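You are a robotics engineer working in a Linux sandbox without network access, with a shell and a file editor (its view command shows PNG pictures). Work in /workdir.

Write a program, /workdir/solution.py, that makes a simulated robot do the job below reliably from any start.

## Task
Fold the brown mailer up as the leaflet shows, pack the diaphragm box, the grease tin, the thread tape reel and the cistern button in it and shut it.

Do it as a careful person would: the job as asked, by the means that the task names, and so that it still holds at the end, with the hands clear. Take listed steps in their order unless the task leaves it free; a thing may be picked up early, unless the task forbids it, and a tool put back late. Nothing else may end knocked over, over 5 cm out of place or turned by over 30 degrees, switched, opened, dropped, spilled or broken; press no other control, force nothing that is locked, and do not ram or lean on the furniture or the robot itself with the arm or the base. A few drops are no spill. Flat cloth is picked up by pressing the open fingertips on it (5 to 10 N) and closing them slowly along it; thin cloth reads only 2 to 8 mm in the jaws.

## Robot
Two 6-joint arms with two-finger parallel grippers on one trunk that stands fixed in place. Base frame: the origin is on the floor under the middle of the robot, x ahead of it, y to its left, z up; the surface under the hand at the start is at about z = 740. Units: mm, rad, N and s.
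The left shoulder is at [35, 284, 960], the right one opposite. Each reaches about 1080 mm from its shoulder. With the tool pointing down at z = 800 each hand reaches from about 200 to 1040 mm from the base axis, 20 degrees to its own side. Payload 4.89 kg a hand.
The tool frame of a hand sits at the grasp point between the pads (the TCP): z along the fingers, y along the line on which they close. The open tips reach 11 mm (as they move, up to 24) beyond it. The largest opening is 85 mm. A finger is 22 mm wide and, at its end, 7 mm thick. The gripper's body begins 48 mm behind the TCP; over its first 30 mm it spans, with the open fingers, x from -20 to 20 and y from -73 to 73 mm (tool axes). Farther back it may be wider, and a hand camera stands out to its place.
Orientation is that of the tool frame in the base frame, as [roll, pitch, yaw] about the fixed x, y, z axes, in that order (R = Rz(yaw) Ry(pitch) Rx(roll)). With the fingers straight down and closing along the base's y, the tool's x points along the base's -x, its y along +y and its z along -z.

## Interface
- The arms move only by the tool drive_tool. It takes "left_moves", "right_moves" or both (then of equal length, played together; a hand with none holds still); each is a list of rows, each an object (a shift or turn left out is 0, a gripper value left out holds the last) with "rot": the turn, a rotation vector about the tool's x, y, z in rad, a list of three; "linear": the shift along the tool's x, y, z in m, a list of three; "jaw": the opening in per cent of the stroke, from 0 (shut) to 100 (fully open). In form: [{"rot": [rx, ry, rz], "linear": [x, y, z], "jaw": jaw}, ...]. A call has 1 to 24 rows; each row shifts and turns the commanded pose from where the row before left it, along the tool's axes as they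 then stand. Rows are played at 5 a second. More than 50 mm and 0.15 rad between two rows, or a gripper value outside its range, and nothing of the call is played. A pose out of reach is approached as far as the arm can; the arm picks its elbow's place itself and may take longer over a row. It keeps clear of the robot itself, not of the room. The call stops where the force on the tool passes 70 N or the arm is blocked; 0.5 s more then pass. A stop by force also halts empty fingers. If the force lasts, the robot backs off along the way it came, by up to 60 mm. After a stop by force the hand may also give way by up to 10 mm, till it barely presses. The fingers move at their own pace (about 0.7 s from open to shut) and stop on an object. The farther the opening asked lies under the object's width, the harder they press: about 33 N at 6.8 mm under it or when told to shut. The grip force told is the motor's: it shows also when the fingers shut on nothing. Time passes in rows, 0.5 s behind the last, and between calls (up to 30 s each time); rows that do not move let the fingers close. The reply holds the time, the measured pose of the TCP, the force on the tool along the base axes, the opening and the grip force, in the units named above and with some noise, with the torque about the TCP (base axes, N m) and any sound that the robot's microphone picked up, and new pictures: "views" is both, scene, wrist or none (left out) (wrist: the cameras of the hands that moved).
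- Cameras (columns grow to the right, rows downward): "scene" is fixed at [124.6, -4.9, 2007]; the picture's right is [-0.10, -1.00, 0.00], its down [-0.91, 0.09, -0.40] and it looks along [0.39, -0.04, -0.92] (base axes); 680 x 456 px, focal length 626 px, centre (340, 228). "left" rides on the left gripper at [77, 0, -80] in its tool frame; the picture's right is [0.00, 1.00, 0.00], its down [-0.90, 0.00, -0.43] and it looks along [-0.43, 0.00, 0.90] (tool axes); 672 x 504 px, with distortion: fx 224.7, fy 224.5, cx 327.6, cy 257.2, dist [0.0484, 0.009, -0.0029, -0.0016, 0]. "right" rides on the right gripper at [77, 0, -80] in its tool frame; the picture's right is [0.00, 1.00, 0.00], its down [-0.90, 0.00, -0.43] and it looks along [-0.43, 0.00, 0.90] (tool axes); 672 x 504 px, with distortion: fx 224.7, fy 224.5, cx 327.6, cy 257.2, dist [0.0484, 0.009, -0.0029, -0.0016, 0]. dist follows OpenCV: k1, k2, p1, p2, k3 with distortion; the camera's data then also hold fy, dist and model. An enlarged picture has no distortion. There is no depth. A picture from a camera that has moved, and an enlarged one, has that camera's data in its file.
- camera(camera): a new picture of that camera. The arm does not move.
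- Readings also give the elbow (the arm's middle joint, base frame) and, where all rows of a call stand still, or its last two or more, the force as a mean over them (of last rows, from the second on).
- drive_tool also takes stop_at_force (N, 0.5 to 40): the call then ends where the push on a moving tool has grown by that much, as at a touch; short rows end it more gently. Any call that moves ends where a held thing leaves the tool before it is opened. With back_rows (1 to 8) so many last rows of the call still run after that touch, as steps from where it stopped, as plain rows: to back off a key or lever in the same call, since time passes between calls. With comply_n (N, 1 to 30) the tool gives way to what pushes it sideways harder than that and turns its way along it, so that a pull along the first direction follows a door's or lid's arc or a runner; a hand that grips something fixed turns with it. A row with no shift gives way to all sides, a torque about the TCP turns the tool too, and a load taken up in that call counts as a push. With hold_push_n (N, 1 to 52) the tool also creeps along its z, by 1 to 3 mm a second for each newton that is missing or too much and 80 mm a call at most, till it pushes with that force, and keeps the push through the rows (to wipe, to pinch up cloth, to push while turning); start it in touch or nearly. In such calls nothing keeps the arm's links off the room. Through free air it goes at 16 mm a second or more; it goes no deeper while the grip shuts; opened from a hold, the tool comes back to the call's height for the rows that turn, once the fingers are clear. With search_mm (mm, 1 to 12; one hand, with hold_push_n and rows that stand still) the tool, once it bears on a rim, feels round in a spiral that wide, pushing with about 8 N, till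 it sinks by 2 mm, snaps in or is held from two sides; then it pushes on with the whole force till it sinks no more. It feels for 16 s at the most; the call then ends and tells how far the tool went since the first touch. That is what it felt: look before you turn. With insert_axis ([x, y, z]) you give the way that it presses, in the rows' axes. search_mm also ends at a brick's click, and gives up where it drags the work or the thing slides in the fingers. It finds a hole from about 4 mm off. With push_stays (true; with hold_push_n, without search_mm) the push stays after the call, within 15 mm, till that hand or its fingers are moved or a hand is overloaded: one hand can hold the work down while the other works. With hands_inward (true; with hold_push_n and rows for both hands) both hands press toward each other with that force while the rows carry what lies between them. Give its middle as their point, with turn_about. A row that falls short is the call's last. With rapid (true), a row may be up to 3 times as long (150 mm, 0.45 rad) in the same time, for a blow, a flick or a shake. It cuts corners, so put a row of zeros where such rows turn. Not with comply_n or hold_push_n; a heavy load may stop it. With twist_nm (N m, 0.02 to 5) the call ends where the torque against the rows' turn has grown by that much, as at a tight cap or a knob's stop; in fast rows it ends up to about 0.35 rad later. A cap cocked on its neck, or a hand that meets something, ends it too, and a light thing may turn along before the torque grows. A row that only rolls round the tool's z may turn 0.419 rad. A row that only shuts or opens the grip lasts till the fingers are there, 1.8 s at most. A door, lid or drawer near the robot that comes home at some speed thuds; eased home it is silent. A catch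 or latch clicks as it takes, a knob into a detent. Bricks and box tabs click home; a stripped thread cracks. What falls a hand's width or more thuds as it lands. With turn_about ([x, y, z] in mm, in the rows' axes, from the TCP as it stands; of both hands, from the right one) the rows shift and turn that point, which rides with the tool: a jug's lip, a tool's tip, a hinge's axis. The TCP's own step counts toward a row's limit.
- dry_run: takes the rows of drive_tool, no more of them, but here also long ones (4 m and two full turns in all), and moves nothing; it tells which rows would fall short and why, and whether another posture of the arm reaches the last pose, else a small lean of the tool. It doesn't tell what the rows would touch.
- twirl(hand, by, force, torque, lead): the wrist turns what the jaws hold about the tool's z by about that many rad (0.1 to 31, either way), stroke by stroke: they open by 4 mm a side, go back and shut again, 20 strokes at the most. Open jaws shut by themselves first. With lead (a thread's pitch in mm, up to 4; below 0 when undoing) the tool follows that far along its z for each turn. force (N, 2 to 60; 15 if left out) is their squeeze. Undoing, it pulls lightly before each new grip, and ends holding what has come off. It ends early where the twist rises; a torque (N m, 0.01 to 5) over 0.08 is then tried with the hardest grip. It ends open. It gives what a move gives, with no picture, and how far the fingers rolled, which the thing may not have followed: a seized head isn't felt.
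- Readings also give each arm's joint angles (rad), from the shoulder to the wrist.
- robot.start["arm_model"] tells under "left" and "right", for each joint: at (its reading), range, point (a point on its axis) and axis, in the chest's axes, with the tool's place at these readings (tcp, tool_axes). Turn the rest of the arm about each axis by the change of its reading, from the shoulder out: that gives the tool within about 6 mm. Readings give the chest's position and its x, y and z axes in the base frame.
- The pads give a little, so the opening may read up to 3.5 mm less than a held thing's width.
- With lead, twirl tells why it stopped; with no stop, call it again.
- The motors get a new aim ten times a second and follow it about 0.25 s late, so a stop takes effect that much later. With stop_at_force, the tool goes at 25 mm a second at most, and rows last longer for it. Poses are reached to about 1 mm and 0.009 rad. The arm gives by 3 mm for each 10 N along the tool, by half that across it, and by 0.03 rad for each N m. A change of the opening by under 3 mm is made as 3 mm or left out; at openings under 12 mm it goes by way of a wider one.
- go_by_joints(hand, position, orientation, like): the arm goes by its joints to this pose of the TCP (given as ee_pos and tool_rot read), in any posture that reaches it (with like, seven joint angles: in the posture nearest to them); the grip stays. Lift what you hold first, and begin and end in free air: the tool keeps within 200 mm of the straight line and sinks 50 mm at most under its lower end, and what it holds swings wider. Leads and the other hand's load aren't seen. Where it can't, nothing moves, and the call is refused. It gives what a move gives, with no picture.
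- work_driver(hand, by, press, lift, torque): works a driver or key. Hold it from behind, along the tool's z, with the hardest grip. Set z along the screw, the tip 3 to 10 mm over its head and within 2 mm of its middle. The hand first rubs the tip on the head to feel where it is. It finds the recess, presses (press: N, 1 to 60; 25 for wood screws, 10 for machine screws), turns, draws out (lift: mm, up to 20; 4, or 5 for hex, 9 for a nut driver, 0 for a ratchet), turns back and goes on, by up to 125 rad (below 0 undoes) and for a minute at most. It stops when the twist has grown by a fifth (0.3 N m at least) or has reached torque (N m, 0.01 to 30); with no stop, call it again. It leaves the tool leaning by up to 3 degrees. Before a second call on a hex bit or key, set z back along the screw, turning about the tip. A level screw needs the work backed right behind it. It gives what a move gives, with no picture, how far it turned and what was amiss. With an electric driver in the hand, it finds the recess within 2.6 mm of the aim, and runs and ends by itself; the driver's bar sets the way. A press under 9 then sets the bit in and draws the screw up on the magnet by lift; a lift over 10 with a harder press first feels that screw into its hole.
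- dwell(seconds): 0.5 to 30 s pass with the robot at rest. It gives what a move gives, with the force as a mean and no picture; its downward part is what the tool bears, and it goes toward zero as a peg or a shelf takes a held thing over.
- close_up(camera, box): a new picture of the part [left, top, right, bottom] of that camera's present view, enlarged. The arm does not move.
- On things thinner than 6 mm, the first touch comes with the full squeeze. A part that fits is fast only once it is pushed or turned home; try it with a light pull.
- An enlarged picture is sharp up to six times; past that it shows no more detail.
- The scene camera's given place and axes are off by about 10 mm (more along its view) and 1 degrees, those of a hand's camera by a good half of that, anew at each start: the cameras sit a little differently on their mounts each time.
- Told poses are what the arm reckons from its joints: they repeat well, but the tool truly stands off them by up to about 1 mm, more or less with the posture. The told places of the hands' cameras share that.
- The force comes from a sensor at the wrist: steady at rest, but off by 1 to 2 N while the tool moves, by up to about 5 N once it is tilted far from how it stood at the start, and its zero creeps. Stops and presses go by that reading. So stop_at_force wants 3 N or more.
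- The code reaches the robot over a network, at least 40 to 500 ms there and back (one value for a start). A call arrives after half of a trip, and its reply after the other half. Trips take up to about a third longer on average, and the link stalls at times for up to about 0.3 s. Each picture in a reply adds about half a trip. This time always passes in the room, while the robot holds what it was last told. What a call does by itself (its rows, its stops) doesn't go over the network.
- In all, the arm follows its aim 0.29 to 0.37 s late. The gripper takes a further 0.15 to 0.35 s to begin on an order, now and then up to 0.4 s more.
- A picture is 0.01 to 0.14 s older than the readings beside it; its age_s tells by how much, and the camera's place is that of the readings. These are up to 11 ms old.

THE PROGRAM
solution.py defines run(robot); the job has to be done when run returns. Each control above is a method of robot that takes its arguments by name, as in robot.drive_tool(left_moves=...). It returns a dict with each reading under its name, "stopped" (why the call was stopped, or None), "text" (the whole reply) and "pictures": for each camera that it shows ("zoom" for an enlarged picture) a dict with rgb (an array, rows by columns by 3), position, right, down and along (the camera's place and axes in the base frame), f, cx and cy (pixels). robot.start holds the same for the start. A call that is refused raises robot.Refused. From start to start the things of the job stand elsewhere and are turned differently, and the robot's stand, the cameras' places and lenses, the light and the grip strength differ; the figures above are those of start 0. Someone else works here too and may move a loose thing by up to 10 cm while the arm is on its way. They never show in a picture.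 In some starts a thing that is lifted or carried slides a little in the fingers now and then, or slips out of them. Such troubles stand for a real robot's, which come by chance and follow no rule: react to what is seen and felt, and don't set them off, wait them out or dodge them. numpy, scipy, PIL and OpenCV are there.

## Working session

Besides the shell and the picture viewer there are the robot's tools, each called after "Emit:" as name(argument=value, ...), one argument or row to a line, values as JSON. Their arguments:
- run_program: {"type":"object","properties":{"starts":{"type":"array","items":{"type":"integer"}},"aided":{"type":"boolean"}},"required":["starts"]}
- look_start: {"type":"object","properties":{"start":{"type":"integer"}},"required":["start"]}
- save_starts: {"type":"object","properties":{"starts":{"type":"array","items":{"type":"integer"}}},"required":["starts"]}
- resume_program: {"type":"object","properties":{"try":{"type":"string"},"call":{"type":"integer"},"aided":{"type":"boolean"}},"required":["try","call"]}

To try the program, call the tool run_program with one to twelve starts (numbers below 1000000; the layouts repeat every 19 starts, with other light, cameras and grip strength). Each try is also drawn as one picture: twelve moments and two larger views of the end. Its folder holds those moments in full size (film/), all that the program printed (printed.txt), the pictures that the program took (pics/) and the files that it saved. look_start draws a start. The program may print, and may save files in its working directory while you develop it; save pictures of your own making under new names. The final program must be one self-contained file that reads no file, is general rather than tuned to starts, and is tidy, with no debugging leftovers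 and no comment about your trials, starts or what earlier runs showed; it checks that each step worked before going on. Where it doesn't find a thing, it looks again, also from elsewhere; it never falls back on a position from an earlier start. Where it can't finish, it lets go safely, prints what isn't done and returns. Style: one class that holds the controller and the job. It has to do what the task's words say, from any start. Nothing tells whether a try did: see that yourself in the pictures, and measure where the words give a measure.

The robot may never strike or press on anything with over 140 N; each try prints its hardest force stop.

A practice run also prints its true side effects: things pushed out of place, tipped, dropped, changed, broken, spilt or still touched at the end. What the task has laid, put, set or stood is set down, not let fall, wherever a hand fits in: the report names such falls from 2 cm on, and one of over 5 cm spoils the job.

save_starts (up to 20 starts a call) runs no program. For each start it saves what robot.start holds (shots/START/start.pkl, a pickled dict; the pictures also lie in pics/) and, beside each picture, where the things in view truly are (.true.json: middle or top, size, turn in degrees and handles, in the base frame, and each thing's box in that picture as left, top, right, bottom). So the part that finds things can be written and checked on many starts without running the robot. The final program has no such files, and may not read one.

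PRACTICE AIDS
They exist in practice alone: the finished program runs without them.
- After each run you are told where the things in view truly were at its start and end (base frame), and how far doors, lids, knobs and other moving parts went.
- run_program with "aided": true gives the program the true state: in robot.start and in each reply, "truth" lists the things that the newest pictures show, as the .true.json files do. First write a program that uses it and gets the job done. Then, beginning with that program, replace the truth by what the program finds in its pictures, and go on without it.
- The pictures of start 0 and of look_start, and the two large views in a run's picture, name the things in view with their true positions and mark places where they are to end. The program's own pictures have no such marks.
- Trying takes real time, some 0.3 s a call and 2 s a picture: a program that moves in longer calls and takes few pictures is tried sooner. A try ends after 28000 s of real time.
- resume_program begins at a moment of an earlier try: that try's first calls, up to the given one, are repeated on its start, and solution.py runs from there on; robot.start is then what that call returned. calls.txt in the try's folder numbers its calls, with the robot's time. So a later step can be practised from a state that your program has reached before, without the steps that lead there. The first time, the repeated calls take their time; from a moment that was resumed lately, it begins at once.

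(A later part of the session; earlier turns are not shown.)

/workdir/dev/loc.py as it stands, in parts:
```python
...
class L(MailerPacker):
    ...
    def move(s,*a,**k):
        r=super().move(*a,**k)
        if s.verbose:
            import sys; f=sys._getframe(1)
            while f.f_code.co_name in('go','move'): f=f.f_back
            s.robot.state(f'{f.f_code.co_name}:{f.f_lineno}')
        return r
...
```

```bash
cd /workdir
f(){ grep -v "spot\|down" runs/042_start$1/log.txt | awk "/$2/{p=1} p" | sed 's/ [LR][FB]E=90\(\/\(89\|90\)\)\?\b//g; s/the commanded pose.*//' | cut -c1-210 | head -$3; }; f 19 "fold_back_wall 0" 30; echo; f 26 "fold_back_wall 0" 40
```

```text
94 fold_back_wall 0
108     press l 21 19N z=-4.4 clicks 0
118    TEXT stopped in row 3 (left hand): the held thing left the tool; 
125     press l 44 46N z=-15.5 clicks 0
133     press r 33 28N z=8.9 clicks 0
150    TEXT stopped in row 4 (left hand): the held thing left the tool; 
160   observe L14 q=0.99 (-54,54.6,0.5) err -0.7,0.6,-0.5 back=100 LBE=-43/-44 RBE=-43/-44 RWn=13/14
160 fold_front_wall 0
165     press l 40 39N z=-9.4 clicks 0
167    TEXT right hand out of reach, approached as far as the arm can: row 5 (row 5: the arm would meet the robot's body; short by 6.0 mm and 0.0 rad)
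167 ERROR in fold_front_wall out of reach
167 WITHDRAW
177    LAG 14.6 1.7
178   observe L15 q=0.99 (-57,51.2,0.7) err -0.7,0.2,-0.3 back=99 LBE=-44/-43 RBE=-43/-43 RWn=13/14
178 fold_front_wall 1
178     shove [174 -63] to [-57 131] 0
189    LAG 14.8 1.4
190   observe L16 q=0.98 (-57,55.0,0.8) err -0.9,0.0,-0.2 back=98 LBE=-44/-43 RBE=-43/-43 RWn=13/14
194     press l 40 44N z=0.0 clicks 0
201    TEXT stopped in row 16 (left hand): the force on the tool passed its limit at 70 N (the readings are from after the stop); 
201 ERROR in fold_front_wall stopped in row 16 (left hand): the force on the tool passed its limit at 70 N (the readings are from after the stop); 
201 WITHDRAW
210    LAG 2.3 2.3
212   observe L17 q=0.97 (-57,92.2,8.4) err -0.7,0.2,0.4 front=76 back=96 LFE=-3 LBE=-44/-43 RFE=-2/-1 RBE=-43/-43 RWn=13/14
212 fold_front_wall 2
212     shove [174  63] to [-67 131] 0
224   observe L18 q=0.97 (-63,56.3,-0.2) err -0.9,0.3,-0.2 front=76 back=95 LFE=-3 LBE=-44/-43 RFE=-3 RBE=-43/-43 RWn=13/14
230     press l 40 38N z=-6.2 clicks 0
236    TEXT stopped in row 16 (left hand): the force on the tool passed its limit at 70 N (the readings are from after the stop); 
236 ERROR in fold_front_wall stopped in row 16 (left hand): the force on the tool passed its limit at 70 N (the readings are from after the stop); 

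112 fold_back_wall 0
128     press l 21 19N z=-3.2 clicks 0
138    TEXT stopped in row 4 (left hand): the held thing left the tool; 
146     press l 44 44N z=-13.0 clicks 0
154     press r 33 25N z=6.8 clicks 0
172    TEXT stopped in row 4 (left hand): the held thing left the tool; 
182   observe L14 q=0.96 (-56,51.3,2.0) err -0.4,1.8,0.0 back=99 LBE=-35/-42 RBE=-42/-42 RWn=14/16
182 fold_front_wall 0
182     shove [174 -63] to [-59 131] 0
196   observe L15 q=0.92 (-57,55.2,-0.7) err -1.0,0.7,0.3 back=99 LBE=-35/-42 RBE=-42/-42 RWn=14/16
202     press l 40 39N z=-11.1 clicks 0
212     press r 30 13N z=7.6 clicks 0
237   observe L16 q=0.96 (-57,56.8,0.3) err -0.8,1.3,0.3 front=97 back=98 LFE=-45 LBE=-36/-42 RFE=-45 RBE=-42/-42 RWn=14/16
237 fold_ears 1
242     press l 28 25N z=-5.9 clicks 0
279   observe L17 q=0.97 (-57,56.9,0.3) err -0.6,0.4,0.3 front=90 back=89 LFE=-46 LBE=-36/-42 RWn=15/16
279 fold_ears -1
286     press r 28 29N z=-8.0 clicks 0
324   observe L18 q=0.98 (-57,57.6,0.4) err -1.0,1.1,0.4 front=89 back=88/92 RWn=16/16
324 slide_tray 16
344   observe L19 q=0.99 (-57,14.7,-0.2) err -0.4,0.2,-0.2 front=91 back=87/92 RWn=16/16
344 roll_side 1
350     press l 33 32N z=-7.8 clicks 0
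366 [wing] (-57,14,741) 0 0 BW=92 FW=90 LBE=92 LFE=89 RFE=92 | 2,-3,31 -1,-2,0
378 [lifted] (-58,16,741) 0 0 BW=92 FW=90 LBE=92 LFE=89 RBE=91 RFE=92 RIW=12 RLWn=-9 ROW=91 RWT=46 | 1,-2,32 2,-1,2
393 [seated] (-57,16,741) 0 0 BW=92 FW=90 LBE=92 LFE=89 RFE=89 RIW=63 RLWn=-9 ROW=51 RWT=40 | 2,-1,31 0,-0,1
401     press r 32 29N z=35.9 clicks 0
412    LAG 1.7 2.1
414   observe L20 q=0.98 (-59,15.3,-0.2) err -1.1,0.8,-0.2 front=92 back=91/92 RWn=-8/-9 RW=51/49 RT=40/40 RL=60/63
414 roll_side 1
420     press l 33 32N z=-8.2 clicks 0
423 [lifted] (-58,16,741) 0 0 BW=91 FW=90 LBE=92 LFE=89 RFE=92 RIW=63 RLWn=-9 ROW=77 RWT=40 | 2,-5,32 1,-2,1
440 [seated] (-58,16,741) 0 0 BW=91 FW=90 LBE=92 LFE=89 RFE=89 RIW=67 RLWn=-9 ROW=52 RWT=40 | 2,-3,31 0,-0,1
448     press r 32 28N z=37.2 clicks 0
460    LAG 2.4 3.1
462   observe L21 q=0.99 (-60,16.4,-0.1) err -0.7,0.9,-0.1 front=92 back=91/92 RWn=-9/-9 RW=53/51 RT=40/39 RL=60/67
462 roll_side 1
468     press l 33 34N z=-8.7 clicks 0
472 [lifted] (-60,16,741) 0 0 BW=91 FW=90 LBE=92 LFE=89 RFE=92 RIW=67 RLWn=-9 ROW=76 RWT=40 | 2,-5,34 0,-1,0
488 [seated] (-59,16,741) 0 0 BW=91 FW=91 LBE=92 LFE=89 RFE=89 RIW=68 RLWn=-9 ROW=52 RWT=40 | 3,-3,33 0,-0,1
```

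```bash
cd /workdir; f(){ grep -v "spot\|down" runs/042_start$1/log.txt | awk "/$2/{p=1} p" | sed 's/ [LR][FB]E=90\(\/\(89\|90\)\)\?\b//g; s/the commanded pose.*//' | cut -c1-210 | head -$3; }; f 25 "fold_front_wall 0" 52; echo;  f 21 "slide_tray 16" 60
```

```text
186 fold_front_wall 0
192     press l 40 39N z=-10.6 clicks 0
198    TEXT stopped in row 14 (left hand): the force on the tool passed its limit at 70 N (the readings are from after the stop); 
198 ERROR in fold_front_wall stopped in row 14 (left hand): the force on the tool passed its limit at 70 N (the readings are from after the stop); 
198 WITHDRAW
209    LAG 2.6 0.6
211   observe L15 q=0.98 (-57,88.1,10.4) err -0.5,1.6,0.4 front=50 back=97 LBE=-43/-44 RBE=-44/-44 RWn=13/14
211 fold_front_wall 1
211     shove [174  63] to [-70 131] 0
226    LAG 2.2 0.7
228   observe L16 q=0.97 (-62,57.8,0.1) err -0.2,1.3,0.1 front=50 back=96 LBE=-44/-44 RBE=-44/-44 RWn=13/14
234     press l 40 40N z=-9.1 clicks 0
245     press r 36 22N z=3.3 clicks 0
268    LAG 2.3 0.9
270   observe L17 q=0.99 (-62,59.8,1.2) err 0.2,1.3,0.2 front=97 back=95 LFE=-46 LBE=-44/-44 RFE=-45 RBE=-44/-43 RWn=13/14
270 fold_ears 1
276     press l 28 28N z=-4.1 clicks 0
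313    LAG 2.3 1.0
315   observe L18 q=0.99 (-62,60.2,1.3) err -0.6,1.7,0.3 front=92 back=90 LFE=-46 LBE=-44/-44/91 RWn=13/14
315 fold_ears -1
321     press r 28 26N z=-5.7 clicks 0
359   observe L19 q=0.99 (-62,60.6,1.3) err -0.7,1.1,0.3 front=90 back=90/91/91 RWn=13/14
359 slide_tray 16
378    LAG 2.3 2.0
380   observe L20 q=0.98 (-62,17.0,0.4) err 0.1,1.5,0.4 front=91 back=89/91/91 RWn=13/14
380 roll_side 1
386     press l 33 32N z=-6.3 clicks 0
404 [wing] (-62,16,741) 0 0 BW=91 FW=90 LBE=91 LFE=91 RBE=91 | 4,-4,35 -1,1,-0
416 [lifted] (-63,18,741) 0 0 BW=91 FW=90 LBE=91 LFE=91 RBE=91 RFE=92 RIW=12 RLWn=-12 ROW=91 RWT=47 | 3,-2,35 2,2,2
421    TEXT stopped in row 1 (left hand): the force on the tool passed its limit at 70 N (the readings are from after the stop); 
421 ERROR in roll_side stopped in row 1 (left hand): the force on the tool passed its limit at 70 N (the readings are from after the stop); 
421 WITHDRAW
423    TEXT stopped in row 6 (right hand): the held thing left the tool; 
444 OBSERVE FAILED the mailer was not recognised
444   observe L22 q=0.21 (-62,17.0,0.4) err -103.9,-25.5,-10.6 front=91/89 back=89/90 RWn=-8/-12 RW=50/89 RT=40/81 RL=60/86
444     OVERRIDE x y yaw RT RW RL
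446 roll_side -1
452    TEXT heard: click, click
452     press r 33 38N z=-0.4 clicks 2
464 [lifted] (24,-20,748) 59 4 BW=91 FW=89 lid=4 RIW=85 RLWn=-12 ROW=90 RWT=96 | -3,3,2 -6,-3,48
474    TEXT left hand out of reach, approached as far as the arm can: row 1 (row 1: the arm can't take that pose from this posture; short by 0.0 mm and 0.07 rad)
481 [seated] (37,-24,745) 65 2 BW=92 FW=89 lid=20 RIW=85 RLWn=-12 ROW=90 RWT=96 | -0,-0,1 7,-5,46
491     press l 32 7N z=29.4 clicks 2
503    LAG 8.8 1.0
511    LAG 8.8 1.0
513 OBSERVE FAILED the mailer was not recognised
513   observe L25 q=0.29 (42,42.5,11.0) err -100.0,-58.0,11.0 front=90/89 back=90/91 lid=-0/11 LW=90 LT=90 LL=90/0 RWn=-8/-13 RW=89/90 RT=81/96 RL=86/85
513     OVERRIDE x y yaw lid LL
515    LAG 8.5 1.2
515 roll_side -1
520     press r 33 40N z=-0.4 clicks 2
539 [wing] (112,42,749) 47 5 BW=91 FW=89 lid=11 RIW=85 RLWn=-13 ROW=90 RWT=96 | 0,-0,-0 -7,-3,36

298 slide_tray 16
317    LAG 1.6 2.8
319   observe L16 q=0.99 (-51,15.2,0.7) err 1.1,0.7,-0.3 front=91 back=88/91 RWn=14/14
319 roll_side 1
326     press l 33 34N z=-7.7 clicks 0
344 [wing] (-52,14,741) 1 0 BW=92 FW=90 LBE=91 LFE=91 RFE=92 | 1,-4,34 -2,-1,-0
355 [lifted] (-52,16,741) 0 0 BW=92 FW=90 LBE=91 LFE=91 RBE=91 RFE=92 RIW=12 RLWn=-12 ROW=91 RWT=47 | 1,-3,35 2,-0,2
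372 [seated] (-50,16,741) 1 0 BW=92 FW=90 LBE=91 LFE=91 RIW=99 RLWn=-12 ROW=90 RWT=80 | 4,-1,34 0,-0,-1
379    TEXT heard: click, click
380     press r 32 31N z=37.8 clicks 2
392    LAG 1.8 2.8
394   observe L17 q=0.98 (-51,16.0,0.8) err 0.1,0.5,-0.2 front=91 back=91/91 RWn=-10/-12 RW=89/89 RT=90/91 RL=90/88
394 roll_side -1
400     press r 33 34N z=-8.0 clicks 2
417 [wing] (-51,16,741) 0 0 BW=91 FW=90 LFE=91 RIW=88 RLWn=-12 ROW=89 RWT=91 | -1,-1,0 -1,-4,34
429 [lifted] (-50,18,741) 0 0 LBE=91 LFE=91 LIW=12 LOW=91 LWT=49 RIW=88 ROW=89 RWT=91 | -4,-0,2 -1,-2,33
445 [seated] (-52,18,741) 0 0 FW=90 LIW=99 LOW=90 LWT=80 RIW=88 ROW=89 RWT=91 | 0,-1,0 -4,-2,32
452    TEXT heard: click, click
454     press l 32 30N z=37.8 clicks 4
466    LAG 1.7 3.2
468   observe L18 q=0.96 (-50,18.0,0.3) err 1.1,1.5,0.3 front=90 back=90 LWn=-9/-12 LW=90/89 LT=90/92 LL=90 RWn=-11/-12 RW=89/89 RT=90/91 RL=90
468 slide_tray 90
487    LAG 1.9 2.6
489   observe L19 q=0.99 (-51,89.4,0.4) err 0.0,0.9,0.4 front=91 back=90 LWn=-10/-12 LW=90/89 LT=90/92 LL=90 RWn=-11/-12 RW=89/89 RT=90/91 RL=90
489 stow diaphragm box
493    LAG 2.1 3.3
525 stow grease tin
560 stow thread tape reel
594 stow cistern button
636   observe L32 q=0.99 (-51,89.2,0.4) err 0.1,0.7,0.4 front=91 back=90 LWn=-11/-12 LW=90/89 LT=90/92 LL=90 RWn=-12/-12 RW=89/89 RT=90/91 RL=90
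636 crease_lid 0
695   observe L33 q=0.98 (-51,91.9,0.7) err 0.4,0.4,-0.3 front=91 back=90 flap=63/64 LWn=106/103 LW=90/89 LT=90/92 LL=90 RWn=109/96 RW=89/89 RT=90/91 RL=90
695 tuck_lid_in 0
703     press l 23 21N z=40.4 clicks 4
740   observe L34 q=0.99 (-51,92.1,-0.6) err 0.7,0.6,0.4 front=91 back=91 lid=83 flap=88 LWn=106/103 LW=90/89 LT=90/92 LL=90/88 RWn=109/96 RW=89/89 RT=90/91 RL=90/88
740 tuck_lid_in 1
750     press l 23 24N z=39.1 clicks 4
787   observe L35 q=0.99 (-51,92.6,-0.7) err 0.9,1.1,0.3 front=91 back=91 lid=82 flap=88 LWn=106/103 LW=91/89 LT=90/92 LL=90/88 RWn=109/96 RW=89/89 RT=90/91 RL=90/88
787 tuck_lid_in 2
795     press l 23 20N z=40.4 clicks 4
830    LAG 2.2 1.4
832   observe L36 q=0.98 (-51,92.9,-0.8) err 1.0,0.4,0.2 front=91 back=91 lid=82 flap=89 LWn=106/103 LW=90/89 LT=90/92 LL=90/88 RWn=109/96 RW=89/89 RT=90/91 RL=90/88
832 WITHDRAW
```

```bash
cd /workdir; ls runs/042_start25/film runs/042_start19/film | tr '\n' ' '; awk '$2>411 && $2<428' runs/042_start25/calls.txt | tr '\n' ';'; awk '$2>190 && $2<203' runs/042_start25/calls.txt | tr '\n' ';'; grep -h "seated\|lifted\|press l 33\|press r 33 3\|tuck\|observe.*flap" runs/042_start24/log.txt | sed 's/ [LR][FB]E=90\/\?[0-9]*//g' | cut -c1-170
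```

```text
runs/042_start19/film: 00_0s.png 01_24s.png 02_41s.png 03_52s.png 04_71s.png 05_92s.png 06_114s.png 07_142s.png 08_167s.png 09_186s.png 10_219s.png 11_246s.png  runs/042_start25/film: 00_0s.png 01_28s.png 02_55s.png 03_95s.png 04_122s.png 05_165s.png 06_206s.png 07_258s.png 08_323s.png 09_455s.png 10_563s.png 11_658s.png 171 413.7 s drive_tool;172 415.9 s drive_tool;173 416.3 s camera;174 419.5 s drive_tool;175 420.8 s drive_tool;176 422.9 s drive_tool;177 424.1 s drive_tool;178 426.3 s drive_tool;78 191.0 s drive_tool;79 192.4 s drive_tool;80 194.8 s drive_tool;81 198.3 s drive_tool;82 201.5 s drive_tool;422     press l 33 32N z=-5.7 clicks 0
451 [lifted] (-49,15,741) 0 0 BW=92 FW=91 LFE=92 RBE=91 RFE=92 RIW=12 RLWn=-11 ROW=91 RWT=43 | 2,-3,30 -1,-1,2
467 [seated] (-47,15,741) 0 0 BW=92 FW=91 LFE=92 RIW=99 RLWn=-11 ROW=90 RWT=80 | 6,-1,30 -1,0,-0
494     press r 33 33N z=-9.0 clicks 2
522 [lifted] (-47,16,741) 0 0 LFE=92 LIW=12 LLWn=-12 LOW=91 LWT=51 RIW=89 ROW=89 RWT=91 | -3,-2,0 -4,-2,33
538 [seated] (-48,17,741) 0 0 BW=91 FW=91 LIW=98 LOW=90 LWT=81 RIW=88 ROW=89 RWT=91 | -0,-1,-1 -6,-1,32
774   observe L43 q=0.99 (-49,90.3,0.2) err 0.5,0.3,0.2 front=90 back=91 flap=65/66 LWn=107/103 LW=90/89 LT=90/92 LL=90 RWn=108/94 RW=90/89 RT=90/90 RL=90
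774 tuck_lid_in 0
820   observe L44 q=0.99 (-49,90.9,-1.1) err 0.1,-0.1,-0.1 front=91 back=92 lid=82 flap=89 LWn=107/103 LW=90/89 LT=90/92 LL=90/88 RWn=108/94 RW=90/89 RT=90/90 RL=90/89
820 tuck_lid_in 1
865   observe L45 q=0.98 (-49,91.4,-1.1) err 0.1,0.4,-0.1 front=91 back=92 lid=82 flap=90 LWn=107/103 LW=90/89 LT=90/92 LL=90/88 RWn=108/94 RW=90/89 RT=90/90 RL=90/89
865 tuck_lid_in 2
911   observe L46 q=0.98 (-49,91.8,-1.2) err 0.3,0.8,-0.2 front=91 back=92 lid=82 flap=90 LWn=107/103 LW=90/89 LT=90/92 LL=90/88 RWn=108/94 RW=90/89 RT=90/90 RL=90/89
```

```bash
cd /workdir; wc -l dev/main.py; ls runs | tail -20
```

```text
1162 dev/main.py
038_start13
038_start18
038_start8
039_start0
039_start11
039_start16
039_start18
039_start3
039_start8
040_start11
041_start0
041_start1
041_start11
041_start4
041_start8
042_start19
042_start21
042_start24
042_start25
042_start26
```

```bash
cd /workdir; sed -n 1,420p dev/main.py
```

```text
"""Folds the brown mailer, packs the four things into it and shuts it.

Lengths are in mm and angles in degrees. The table's frame has x to the robot's right, y ahead and z up
from the table top. The mailer's frame sits in the middle of its base with y toward the lid; the mailer
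is folded at the table's front edge, where both frames are parallel and a finger can get under the card.
"""
import math
import re

import cv2
import numpy as np
from scipy.spatial.transform import Rotation as Rot


def vec(*values):
    return np.array(values, float)


def unit(v):
    return v / np.linalg.norm(v)


def sin(angle):
    return math.sin(math.radians(angle))


def cos(angle):
    return math.cos(math.radians(angle))


def wrap(angle):
    return (angle + 180) % 360 - 180


def turn(axis, angle):
    return Rot.from_rotvec(axis * math.radians(angle)).as_matrix()


def oblong(x0, x1, y0, y1):
    return [(x0, y0), (x1, y0), (x1, y1), (x0, y1)]


X, Y, Z = np.eye(3)
HANDS = ('left', 'right')
SIDES = (-1, 1)
TABLE_ORIGIN, TABLE_AXES = vec(0, 0, 740), turn(Z, -90)
SHOULDERS = {'left': vec(-420, 60, 220), 'right': vec(420, 60, 220)}
WORK_X, OVER_EDGE = -50., 56.5

BOX, TIN, REEL, BUTTON = 'diaphragm box', 'grease tin', 'thread tape reel', 'cistern button'
WIDTH = {BOX: 44, TIN: 45, REEL: 52, BUTTON: 50}
HEIGHT = {BOX: 19, TIN: 19, REEL: 17, BUTTON: 19}
OUTLINE_LEVEL = {BOX: 19, TIN: 18, REEL: 15, BUTTON: 15}
BOX_LENGTH = 56
STACKS = {BOX: (-36, None), TIN: (-36, BOX), REEL: (33, None), BUTTON: (33, REEL)}
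PACKING_LEAN = 12

CARD = 3.
MIDDLE = vec(0, 75, 0)
EAR = [(89.8, 59.6), (138, 59.6), (141.8, 63.5), (141.8, 86), (117, 100.5), (89.8, 102.5)]
WING = [(81.9, 106.5), (88, 107.8), (94, 111.2), (100.8, 117.8), (107.5, 127), (114, 138.5), (120.5, 152),
        (120.5, 193), (81.9, 207)]
LINING = [(148.1, 53.5), (193.5, 51), (195.8, 39), (195.8, 20), (193.7, 17)]
FLAP = [(77, 214), (77, 233.5), (75.5, 242), (71.2, 248.5), (64, 253.8), (55.8, 255.4)]


def blank_panels():
    """The panels of the flat blank: the panel each hangs on, a point of its crease, its axis and its outline."""
    panels = {'base': (None, 0 * X, X, oblong(-93.3, 93.3, -56.5, 56.5)),
              'front': ('base', -56.5 * Y, -X, oblong(-89.8, 89.8, -104.4, -56.5)),
              'back': ('base', 56.5 * Y, X, oblong(-89.8, 89.8, 56.5, 104.4)),
              'lid': ('back', 104.4 * Y, X, oblong(-81.9, 81.9, 104.4, 214)),
              'flap': ('lid', 214 * Y, X, FLAP + [(-x, y) for x, y in FLAP[::-1]])}
    for hand, side in zip(HANDS, SIDES):
        for name, parent, crease, outline in (
                ('front ear', 'front', 89.8, [(x, -y) for x, y in EAR]),
                ('back ear', 'back', 89.8, EAR),
                ('wing', 'lid', 81.9, WING),
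                ('wall', 'base', 93.3, oblong(93.3, 141.3, -58, 58)),
                ('top', hand + ' wall', 141.3, oblong(141.3, 148.1, -53.7, 53.7)),
                ('lining', hand + ' top', 148.1, LINING + [(x, -y) for x, y in LINING[::-1]])):
            panels[f'{hand} {name}'] = parent, side * crease * X, -side * Y, [(side * x, y) for x, y in outline]
    return {name: (parent, crease + CARD / 2 * Z, axis, np.c_[outline, np.zeros(len(outline))])
            for name, (parent, crease, axis, outline) in panels.items()}


def rim_points():
    """Points along all panel edges: their panel, place, direction along the edge and way out of the panel."""
    rows = []
    for index, (_, _, _, outline) in enumerate(PANELS.values()):
        for a, b in zip(outline, np.roll(outline, -1, 0)):
            along, count = unit(b - a), round((np.linalg.norm(b - a) - 3) / 6)
            out = np.cross(along, Z) * np.sign(np.cross(along, Z) @ (a - outline.mean(0)))
            rows += [(index, *((a + b) / 2 + along * 6 * (k - (count - 1) / 2)), *along, *out) for k in range(count)]
    rows = np.array(rows)
    return rows[:, 0].astype(int), rows[:, 1:4], rows[:, 4:7], rows[:, 7:]


PANELS = blank_panels()
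RIM = rim_points()


def panel_frames(shape):
    """Origin and axes of each panel for a shape: the mailer's x, y and yaw, and each panel's fold angle."""
    frames = {'base': (vec(shape['x'], shape['y'], 0), turn(Z, shape['yaw']))}
    for name, (parent, crease, axis, _) in list(PANELS.items())[1:]:
        (p, R), fold = frames[parent], turn(axis, shape[name])
        frames[name] = p + R @ (crease - fold @ crease), R @ fold
    return frames


def placed(shape, panel, points):
    """Where points of the flat blank, each on its panel, are on the table."""
    p, R = map(np.array, zip(*panel_frames(shape).values()))
    return p[panel] + np.einsum('nij,nj->ni', R[panel], points)


def attitude(spin=0., side=0., back=0.):
    """Tool axes: fingers down and camera in front, then spun about z and leant toward +x and +y."""
    return turn(X, -back) @ turn(Y, side) @ turn(Z, spin) @ np.array([[0, -1, 0], [-1, 0, 0], [0, 0, -1.]])


def tip_length(width):
    """How far the fingertips reach beyond the TCP at this opening."""
    return math.sqrt(57.5 ** 2 - (width / 2 - 5.7) ** 2) - 33


def against(point, normal, R):
    """Tip place at which the outermost corner of the shut fingers touches a face at point."""
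    return np.asarray(point, float) + normal * (11 * abs(normal @ R[:, 0]) + 7.5 * abs(normal @ R[:, 1]))


def spare_reach(hand, tip, R):
    """How much farther the arm could stretch than this pose on the table needs."""
    wrist = tip - 266 * R[:, 2] - SHOULDERS[hand]
    return 900 - math.sqrt(max(0, wrist @ wrist - 133 ** 2))


def drawn_in(hand, tip, R):
    while spare_reach(hand, tip, R) < 15:
        tip = tip + 10 * unit((SHOULDERS[hand] - tip) * (1, 1, 0))
    return tip


def sample(image, pixels):
    flat = pixels.reshape(-1, 1, 2).astype(np.float32)
    parts = [cv2.remap(image, part, None, cv2.INTER_LINEAR) for part in np.split(flat, range(30000, len(flat), 30000))]
    return np.concatenate(parts).reshape(pixels.shape[:-1] + image.shape[2:])


def correlate(image, template):
    return cv2.filter2D(np.float32(image), -1, np.float32(template), borderType=cv2.BORDER_CONSTANT)


class MailerPacker:
    def __init__(self, robot):
        self.robot = robot
        self.now = robot.start
        self.aim = {hand: self.measured(hand) for hand in HANDS}
        self.jaw = {hand: min(85., self.now[hand + '_grip_width']) for hand in HANDS}
        self.origin, self.axes = 0 * Z, np.eye(3)
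        self.mounts = {hand: np.zeros(6) for hand in HANDS}
        self.carrying = None
        self.clicks = 0
        self.edge = None
        self.shape = None
        self.things = {}

    # ---------------------------------------------------------------- moving

    def measured(self, hand):
        R = Rot.from_euler('xyz', self.now[hand + '_tool_rot']).as_matrix()
        return TABLE_AXES.T @ (self.now[hand + '_ee_pos'] - TABLE_ORIGIN), TABLE_AXES.T @ R

    def lag(self, hand):
        return np.linalg.norm(self.measured(hand)[0] - self.aim[hand][0])

    def use_table_frame(self):
        self.origin, self.axes = 0 * Z, np.eye(3)

    def use_mailer_frame(self):
        self.origin, self.axes = panel_frames(self.shape)['base']

    def tip(self, hand):
        """The middle between the fingertips and the tool's axes, as commanded, in the frame in use."""
        p, R = self.aim[hand]
        return self.axes.T @ (p + R[:, 2] * tip_length(self.jaw[hand]) - self.origin), self.axes.T @ R

    def play(self, steps, **options):
        """One drive call through the given (TCP, axes, opening) of each hand; tells why it stopped."""
        moves = {}
        for hand, poses in steps.items():
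            (p0, R0), rows = self.aim[hand], []
            for p, R, width in poses:
                rows.append({'linear': (R0.T @ (p - p0) / 1000).tolist(),
                             'rot': Rot.from_matrix(R0.T @ R).as_rotvec().tolist()})
                if width != self.jaw[hand]:
                    rows[-1]['jaw'], self.jaw[hand] = width / .85, width
                p0, R0 = p, R
            moves[hand + '_moves'], self.aim[hand] = rows, (p0, R0)
        self.now = self.robot.drive_tool(**moves, **options)
        self.clicks += self.now['text'].count('click')
        stopped = self.now['stopped'] or ('out of reach' if 'out of reach' in self.now['text'] else None)
        if stopped:
            self.aim.update({hand: self.measured(hand) for hand in HANDS
                             if hand in steps or np.linalg.norm(self.now[hand + '_force']) < 12 and self.lag(hand) > 2.5})
        return stopped

    def move(self, left=None, right=None, speed=200., rate=40., **options):
        """Follows paths of (tip, axes or None[, opening]), two of them in step; False if ended by a touch."""
        paths = {hand: path for hand, path in zip(HANDS, (left, right)) if path}
        at = {hand: self.tip(hand) + (self.jaw[hand],) for hand in paths}
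        steps, total = {hand: [] for hand in paths}, 0
        for index in range(max(map(len, paths.values()))):
            goals, count = {}, 1
            for hand, path in paths.items():
                (p0, R0, width0), (p, R, *width) = at[hand], path[min(index, len(path) - 1)]
                goals[hand] = np.asarray(p, float), R0 if R is None else R, width[0] if width else width0
                way, angle = np.linalg.norm(p - p0), Rot.from_matrix(R0.T @ goals[hand][1]).magnitude()
                count = max(count, 5 * way / speed, (way + 25 * angle) / 36, 5 * math.degrees(angle) / rate)
            count = math.ceil(count - 1e-6)
            for hand, (p, R, width) in goals.items():
                p0, R0, width0 = at[hand]
                spin = Rot.from_matrix(R0.T @ R).as_rotvec()
                for k in np.arange(1, count + 1) / count:
                    axes = self.axes @ R0 @ Rot.from_rotvec(spin * k).as_matrix()
                    length = tip_length(width0) * (1 - k) + tip_length(width) * k
                    steps[hand].append((self.origin + self.axes @ (p0 + (p - p0) * k) - axes[:, 2] * length, axes, width))
            at.update(goals)
            total += count
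        done, resting = 0, {hand: [self.aim[hand] + (self.jaw[hand],)] for hand in HANDS if hand not in paths}
        while done < total:
            stopped = self.play({hand: poses[done:done + 24] for hand, poses in steps.items()}, **options)
            if not stopped:
                done += 24
            elif 'left the tool' in stopped and not self.carrying:
                done += int(re.search(r'row (\d+)|$', stopped).group(1) or 1) - 1
                if resting:
                    self.play(resting)
            elif 'stop_at_force' in options and 'left the tool' not in stopped and 'reach' not in stopped:
                return False
            else:
                raise RuntimeError(stopped)
        return True

    def go(self, hand, *path, **options):
        return self.move(**{hand: path}, **options)

    def grip(self, hand, width):
        self.play({hand: [self.aim[hand] + (width,)]})
        return self.now[hand + '_grip_width']

    def wait(self, seconds):
        self.now = self.robot.dwell(seconds=seconds)
        self.clicks += self.now['text'].count('click')

    def press(self, hand, point, force):
        """Lowers the fingertips, which hover over point, till the arm has given enough to press with this force."""
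        R, idle, depth = self.tip(hand)[1], self.now[hand + '_force'][2], force / 4.5
        for _ in range(3):
            self.go(hand, (against(point, Z, R) - depth * Z, R), speed=35)
            felt = self.now[hand + '_force'][2] - idle
            if felt > .88 * force:
                break
            depth = min(force / 1.4, depth + (force - felt) / max(2.4, felt / depth))

    def hover(self, poses):
        """Takes both shut hands to (tip, axes) poses over the table, drawn in as far as their reach needs."""
        self.use_table_frame()
        paths = []
        for hand, (tip, R) in zip(HANDS, poses):
            here, held = self.tip(hand)
            here[2] = max(here[2], tip[2] - 40)
            paths.append([(drawn_in(hand, here, held), held), (drawn_in(hand, tip, R), R, 0)])
        self.move(*paths)

    def withdraw(self):
        """Sets down what is carried, lets go of the card and draws both hands back along their fingers."""
        self.use_table_frame()
        for hand in HANDS:
            try:
                if self.carrying == hand and self.now[hand + '_grip_width'] > 30:
                    self.go(hand, (self.tip(hand)[0] * (1, 1, 0) + 3 * Z, None), speed=25, stop_at_force=4)
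            except RuntimeError as error:
                print('Setting down:', error)
        self.carrying = None
        for hand in HANDS:
            self.aim[hand] = self.measured(hand)
            width = self.now[hand + '_grip_width']
            if width > 1.5 and self.now[hand + '_grasp_force'] > 5:
                self.grip(hand, min(85, width + 16))
            tip, R = self.tip(hand)
            if tip[2] < 130:
                self.go(hand, (tip - 70 * R[:, 2], None), ((tip - 70 * R[:, 2]) * (1, 1, 0) + 200 * Z, None), speed=100)

    def attempt(self, what, action, *arguments):
        """Does an action and tells whether it ran through; if not, the hands are drawn back."""
        try:
            action(*arguments)
        except RuntimeError as error:
            print(f'{what}:', error)
            self.withdraw()
            return False
        return True

    # ---------------------------------------------------------------- seeing

    def prepare(self, hand, picture, width):
        """A hand camera's picture, white-balanced, with its card colour and the part that the fingers leave free."""
        free = np.zeros(picture['rgb'].shape[:2], np.float32)
        free[3:-3, 3:-3] = 1
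        if width < 5:
            finger = [(0, 255), (40, 255), (70, 312), (370, 504), (0, 504)]
        else:
            finger = [(0, 350), (.85 * width, 350), (.8 * width, 262), (150, 262), (170, 315), (370, 400), (370, 504), (0, 504)]
        for side in SIDES:
            cv2.fillPoly(free, [np.int32(np.multiply(finger, (side, 1)) + (picture['cx'], 0))], 0)
        rgb = cv2.GaussianBlur(picture['rgb'].astype(np.float32), (0, 0), .7)
        tints = (rgb + 1) / (rgb[..., 1:2] + 1)
        grey = (free > 0) & (rgb[..., 1] > 40) & (abs(tints[..., 0] / tints[..., 2] - 1) < .25)
        if grey.any():
            rgb /= np.median(tints[grey], 0)
        brown = rgb[..., 0] - rgb[..., 2]
        return dict(picture, hand=hand, rgb=rgb, free=free, brown=brown, card=brown / (rgb[..., 0] + 15),
                    position=TABLE_AXES.T @ (picture['position'] - TABLE_ORIGIN),
                    axes=np.array([picture[key] for key in ('right', 'down', 'along')]) @ TABLE_AXES)

    def look(self, *hands):
        self.play({hand: [self.aim[hand] + (self.jaw[hand],)] for hand in hands}, views='wrist')
        return [self.prepare(hand, self.now['pictures'][hand], self.jaw[hand]) for hand in hands]

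    def look_from(self, centre, x, y, z, spin=0, side=0, back=0):
        """Pictures from both hands, which stand at mirrored poses about centre."""
        self.hover([(centre + (s * x, y, z), attitude(s * spin, s * side, back)) for s in SIDES])
        return self.look(*HANDS)

    def project(self, view, points, mounts=None):
        mount = (mounts or self.mounts)[view['hand']]
        local = ((points - view['position']) @ view['axes'].T - mount[:3]) @ Rot.from_rotvec(np.radians(mount[3:])).as_matrix()
        depth = np.maximum(local[..., 2], .2 * np.hypot(local[..., 0], local[..., 1]) + 1)
        x, y = local[..., 0] / depth, local[..., 1] / depth
        k1, k2, p1, p2, k3 = view['dist']
        r2 = x * x + y * y
        gain = 1 + r2 * (k1 + r2 * (k2 + r2 * k3))
        return np.stack([view['cx'] + view['f'] * (x * gain + 2 * p1 * x * y + p2 * (r2 + 2 * x * x)),
                         view['cy'] + view['fy'] * (y * gain + p1 * (r2 + 2 * y * y) + 2 * p2 * x * y)], -1)

    def lay_out(self, views, image_of, xs, ys, z):
        """An image of each view laid out on a level grid, and where each view sees that grid."""
        grid = np.stack(np.broadcast_arrays(xs[:, None], ys, z), -1)
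        pixels = [self.project(view, grid) for view in views]
        return (np.array([sample(image_of(view), p) for view, p in zip(views, pixels)]),
                np.array([sample(view['free'], p) > .99 for view, p in zip(views, pixels)]))

    def silhouette(self, view, shape):
        mask = np.zeros(view['free'].shape, np.uint8)
        for (p, R), (_, _, _, outline) in zip(panel_frames(shape).values(), PANELS.values()):
            corners = self.project(view, p + np.vstack([outline, outline + CARD * Z]) @ R.T)
            cv2.fillConvexPoly(mask, cv2.convexHull(np.int32(16 * np.clip(corners, -2000, 2000))), 1, shift=4)
        return mask

    def scan(self, views, shape, ranges):
        """Varies one quantity of the shape after the other so that its silhouettes cover the card best."""
        votes = [np.clip(view['card'] * 20 - 3.5, -1, 1) * view['free'] for view in views]
        for name, values in ranges:
            trials = [{**shape, name: float(value)} for value in values]
            scores = [sum(cv2.mean(vote * self.silhouette(view, trial))[0] for view, vote in zip(views, votes))
                      - 1e-6 * abs(trial[name] - shape[name]) for trial in trials]
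            shape = trials[int(np.argmax(scores))]
        return shape

    def match_rim(self, view, shape, reach):
        """Looks for the card's border within reach pixels of each point of the expected silhouette."""
        panel, point, along, out = RIM
        low, high, ahead, beyond = (self.project(view, placed(shape, panel, point + step))
                                    for step in (0, CARD * Z, along, out + CARD / 2 * Z))
        normal = (ahead - low)[:, ::-1] * (1, -1)
        normal /= np.linalg.norm(normal, axis=1, keepdims=True) + 1e-9
        normal *= np.where(np.sum(normal * (beyond - (low + high) / 2), 1) < 0, -1, 1)[:, None]
        upper = np.sum(normal * (high - low), 1, keepdims=True) > 0
        pixel = np.where(upper, high, low)
        steps = np.arange(-reach - 3, reach + 3.1, .5)
        line = pixel[:, None] + steps[:, None] * normal[:, None]
        mask = np.float32(self.silhouette(view, shape))
        keep = (sample(mask, pixel + 3 * normal) + sample(mask, pixel + 6 * normal) == 0) & (sample(view['free'], line).min(1) > .99)
        brown, card = sample(view['brown'], line), sample(view['card'], line)
        drop = (brown[:, 4:-8] - brown[:, 8:-4]) * (card[:, :-12] > .2) * (card[:, 12:] < .14)
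        best = drop.argmax(1)
        slope = np.maximum(0, -np.take_along_axis(np.diff(brown), best[:, None] + np.arange(1, 11), 1)) ** 2
        offset = steps[best + 1] + .25 + .5 * (slope @ np.arange(10)) / (slope.sum(1) + 1e-9)
        match = dict(panel=panel, point=point + CARD * Z * upper, normal=normal, found=drop.max(1) > 5,
                     pixel=pixel + offset[:, None] * normal)
        return {key: values[keep] for key, values in match.items()}

    def fit(self, views, shape, spread, calibrate=False):
        """Fits the quantities in spread, and on demand the cameras' mounts, to the card's border in the views.

        Returns the shape and the share of its silhouette that was found in the pictures."""
        names = list(spread)
        prior = np.r_[[shape[name] for name in names], np.zeros(12 * calibrate)]
        scale = np.r_[list(spread.values()), [5, 5, 8, .6, .6, .6] * 2 * calibrate]
        state = prior.copy()

        def unpack(state):
            mounts = dict(zip(HANDS, state[-12:].reshape(2, 6))) if calibrate else self.mounts
            return {**shape, **dict(zip(names, state))}, mounts

        def misses(state):
            trial, mounts = unpack(state)
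            return np.concatenate([np.sum((self.project(view, placed(trial, m['panel'], m['point']), mounts) - m['pixel']) * m['normal'], 1)
                                   for view, m in zip(views, matches)])

        for reach in (14, 10, 6, 4, 3, 3):
            trial, self.mounts = unpack(state)
            matches = [self.match_rim(view, trial, reach) for view in views]
            found, miss = np.concatenate([m['found'] for m in matches]), misses(state)
            slopes = 100 * np.array([misses(state + .01 * step) - miss for step in np.eye(len(state))]).T
            change = np.zeros(len(state))
            for width in (reach / 2, reach / 3, reach / 4, reach / 4):
                weight = found / (1 + ((miss + slopes @ change) / width) ** 2) ** 2 / 4
```

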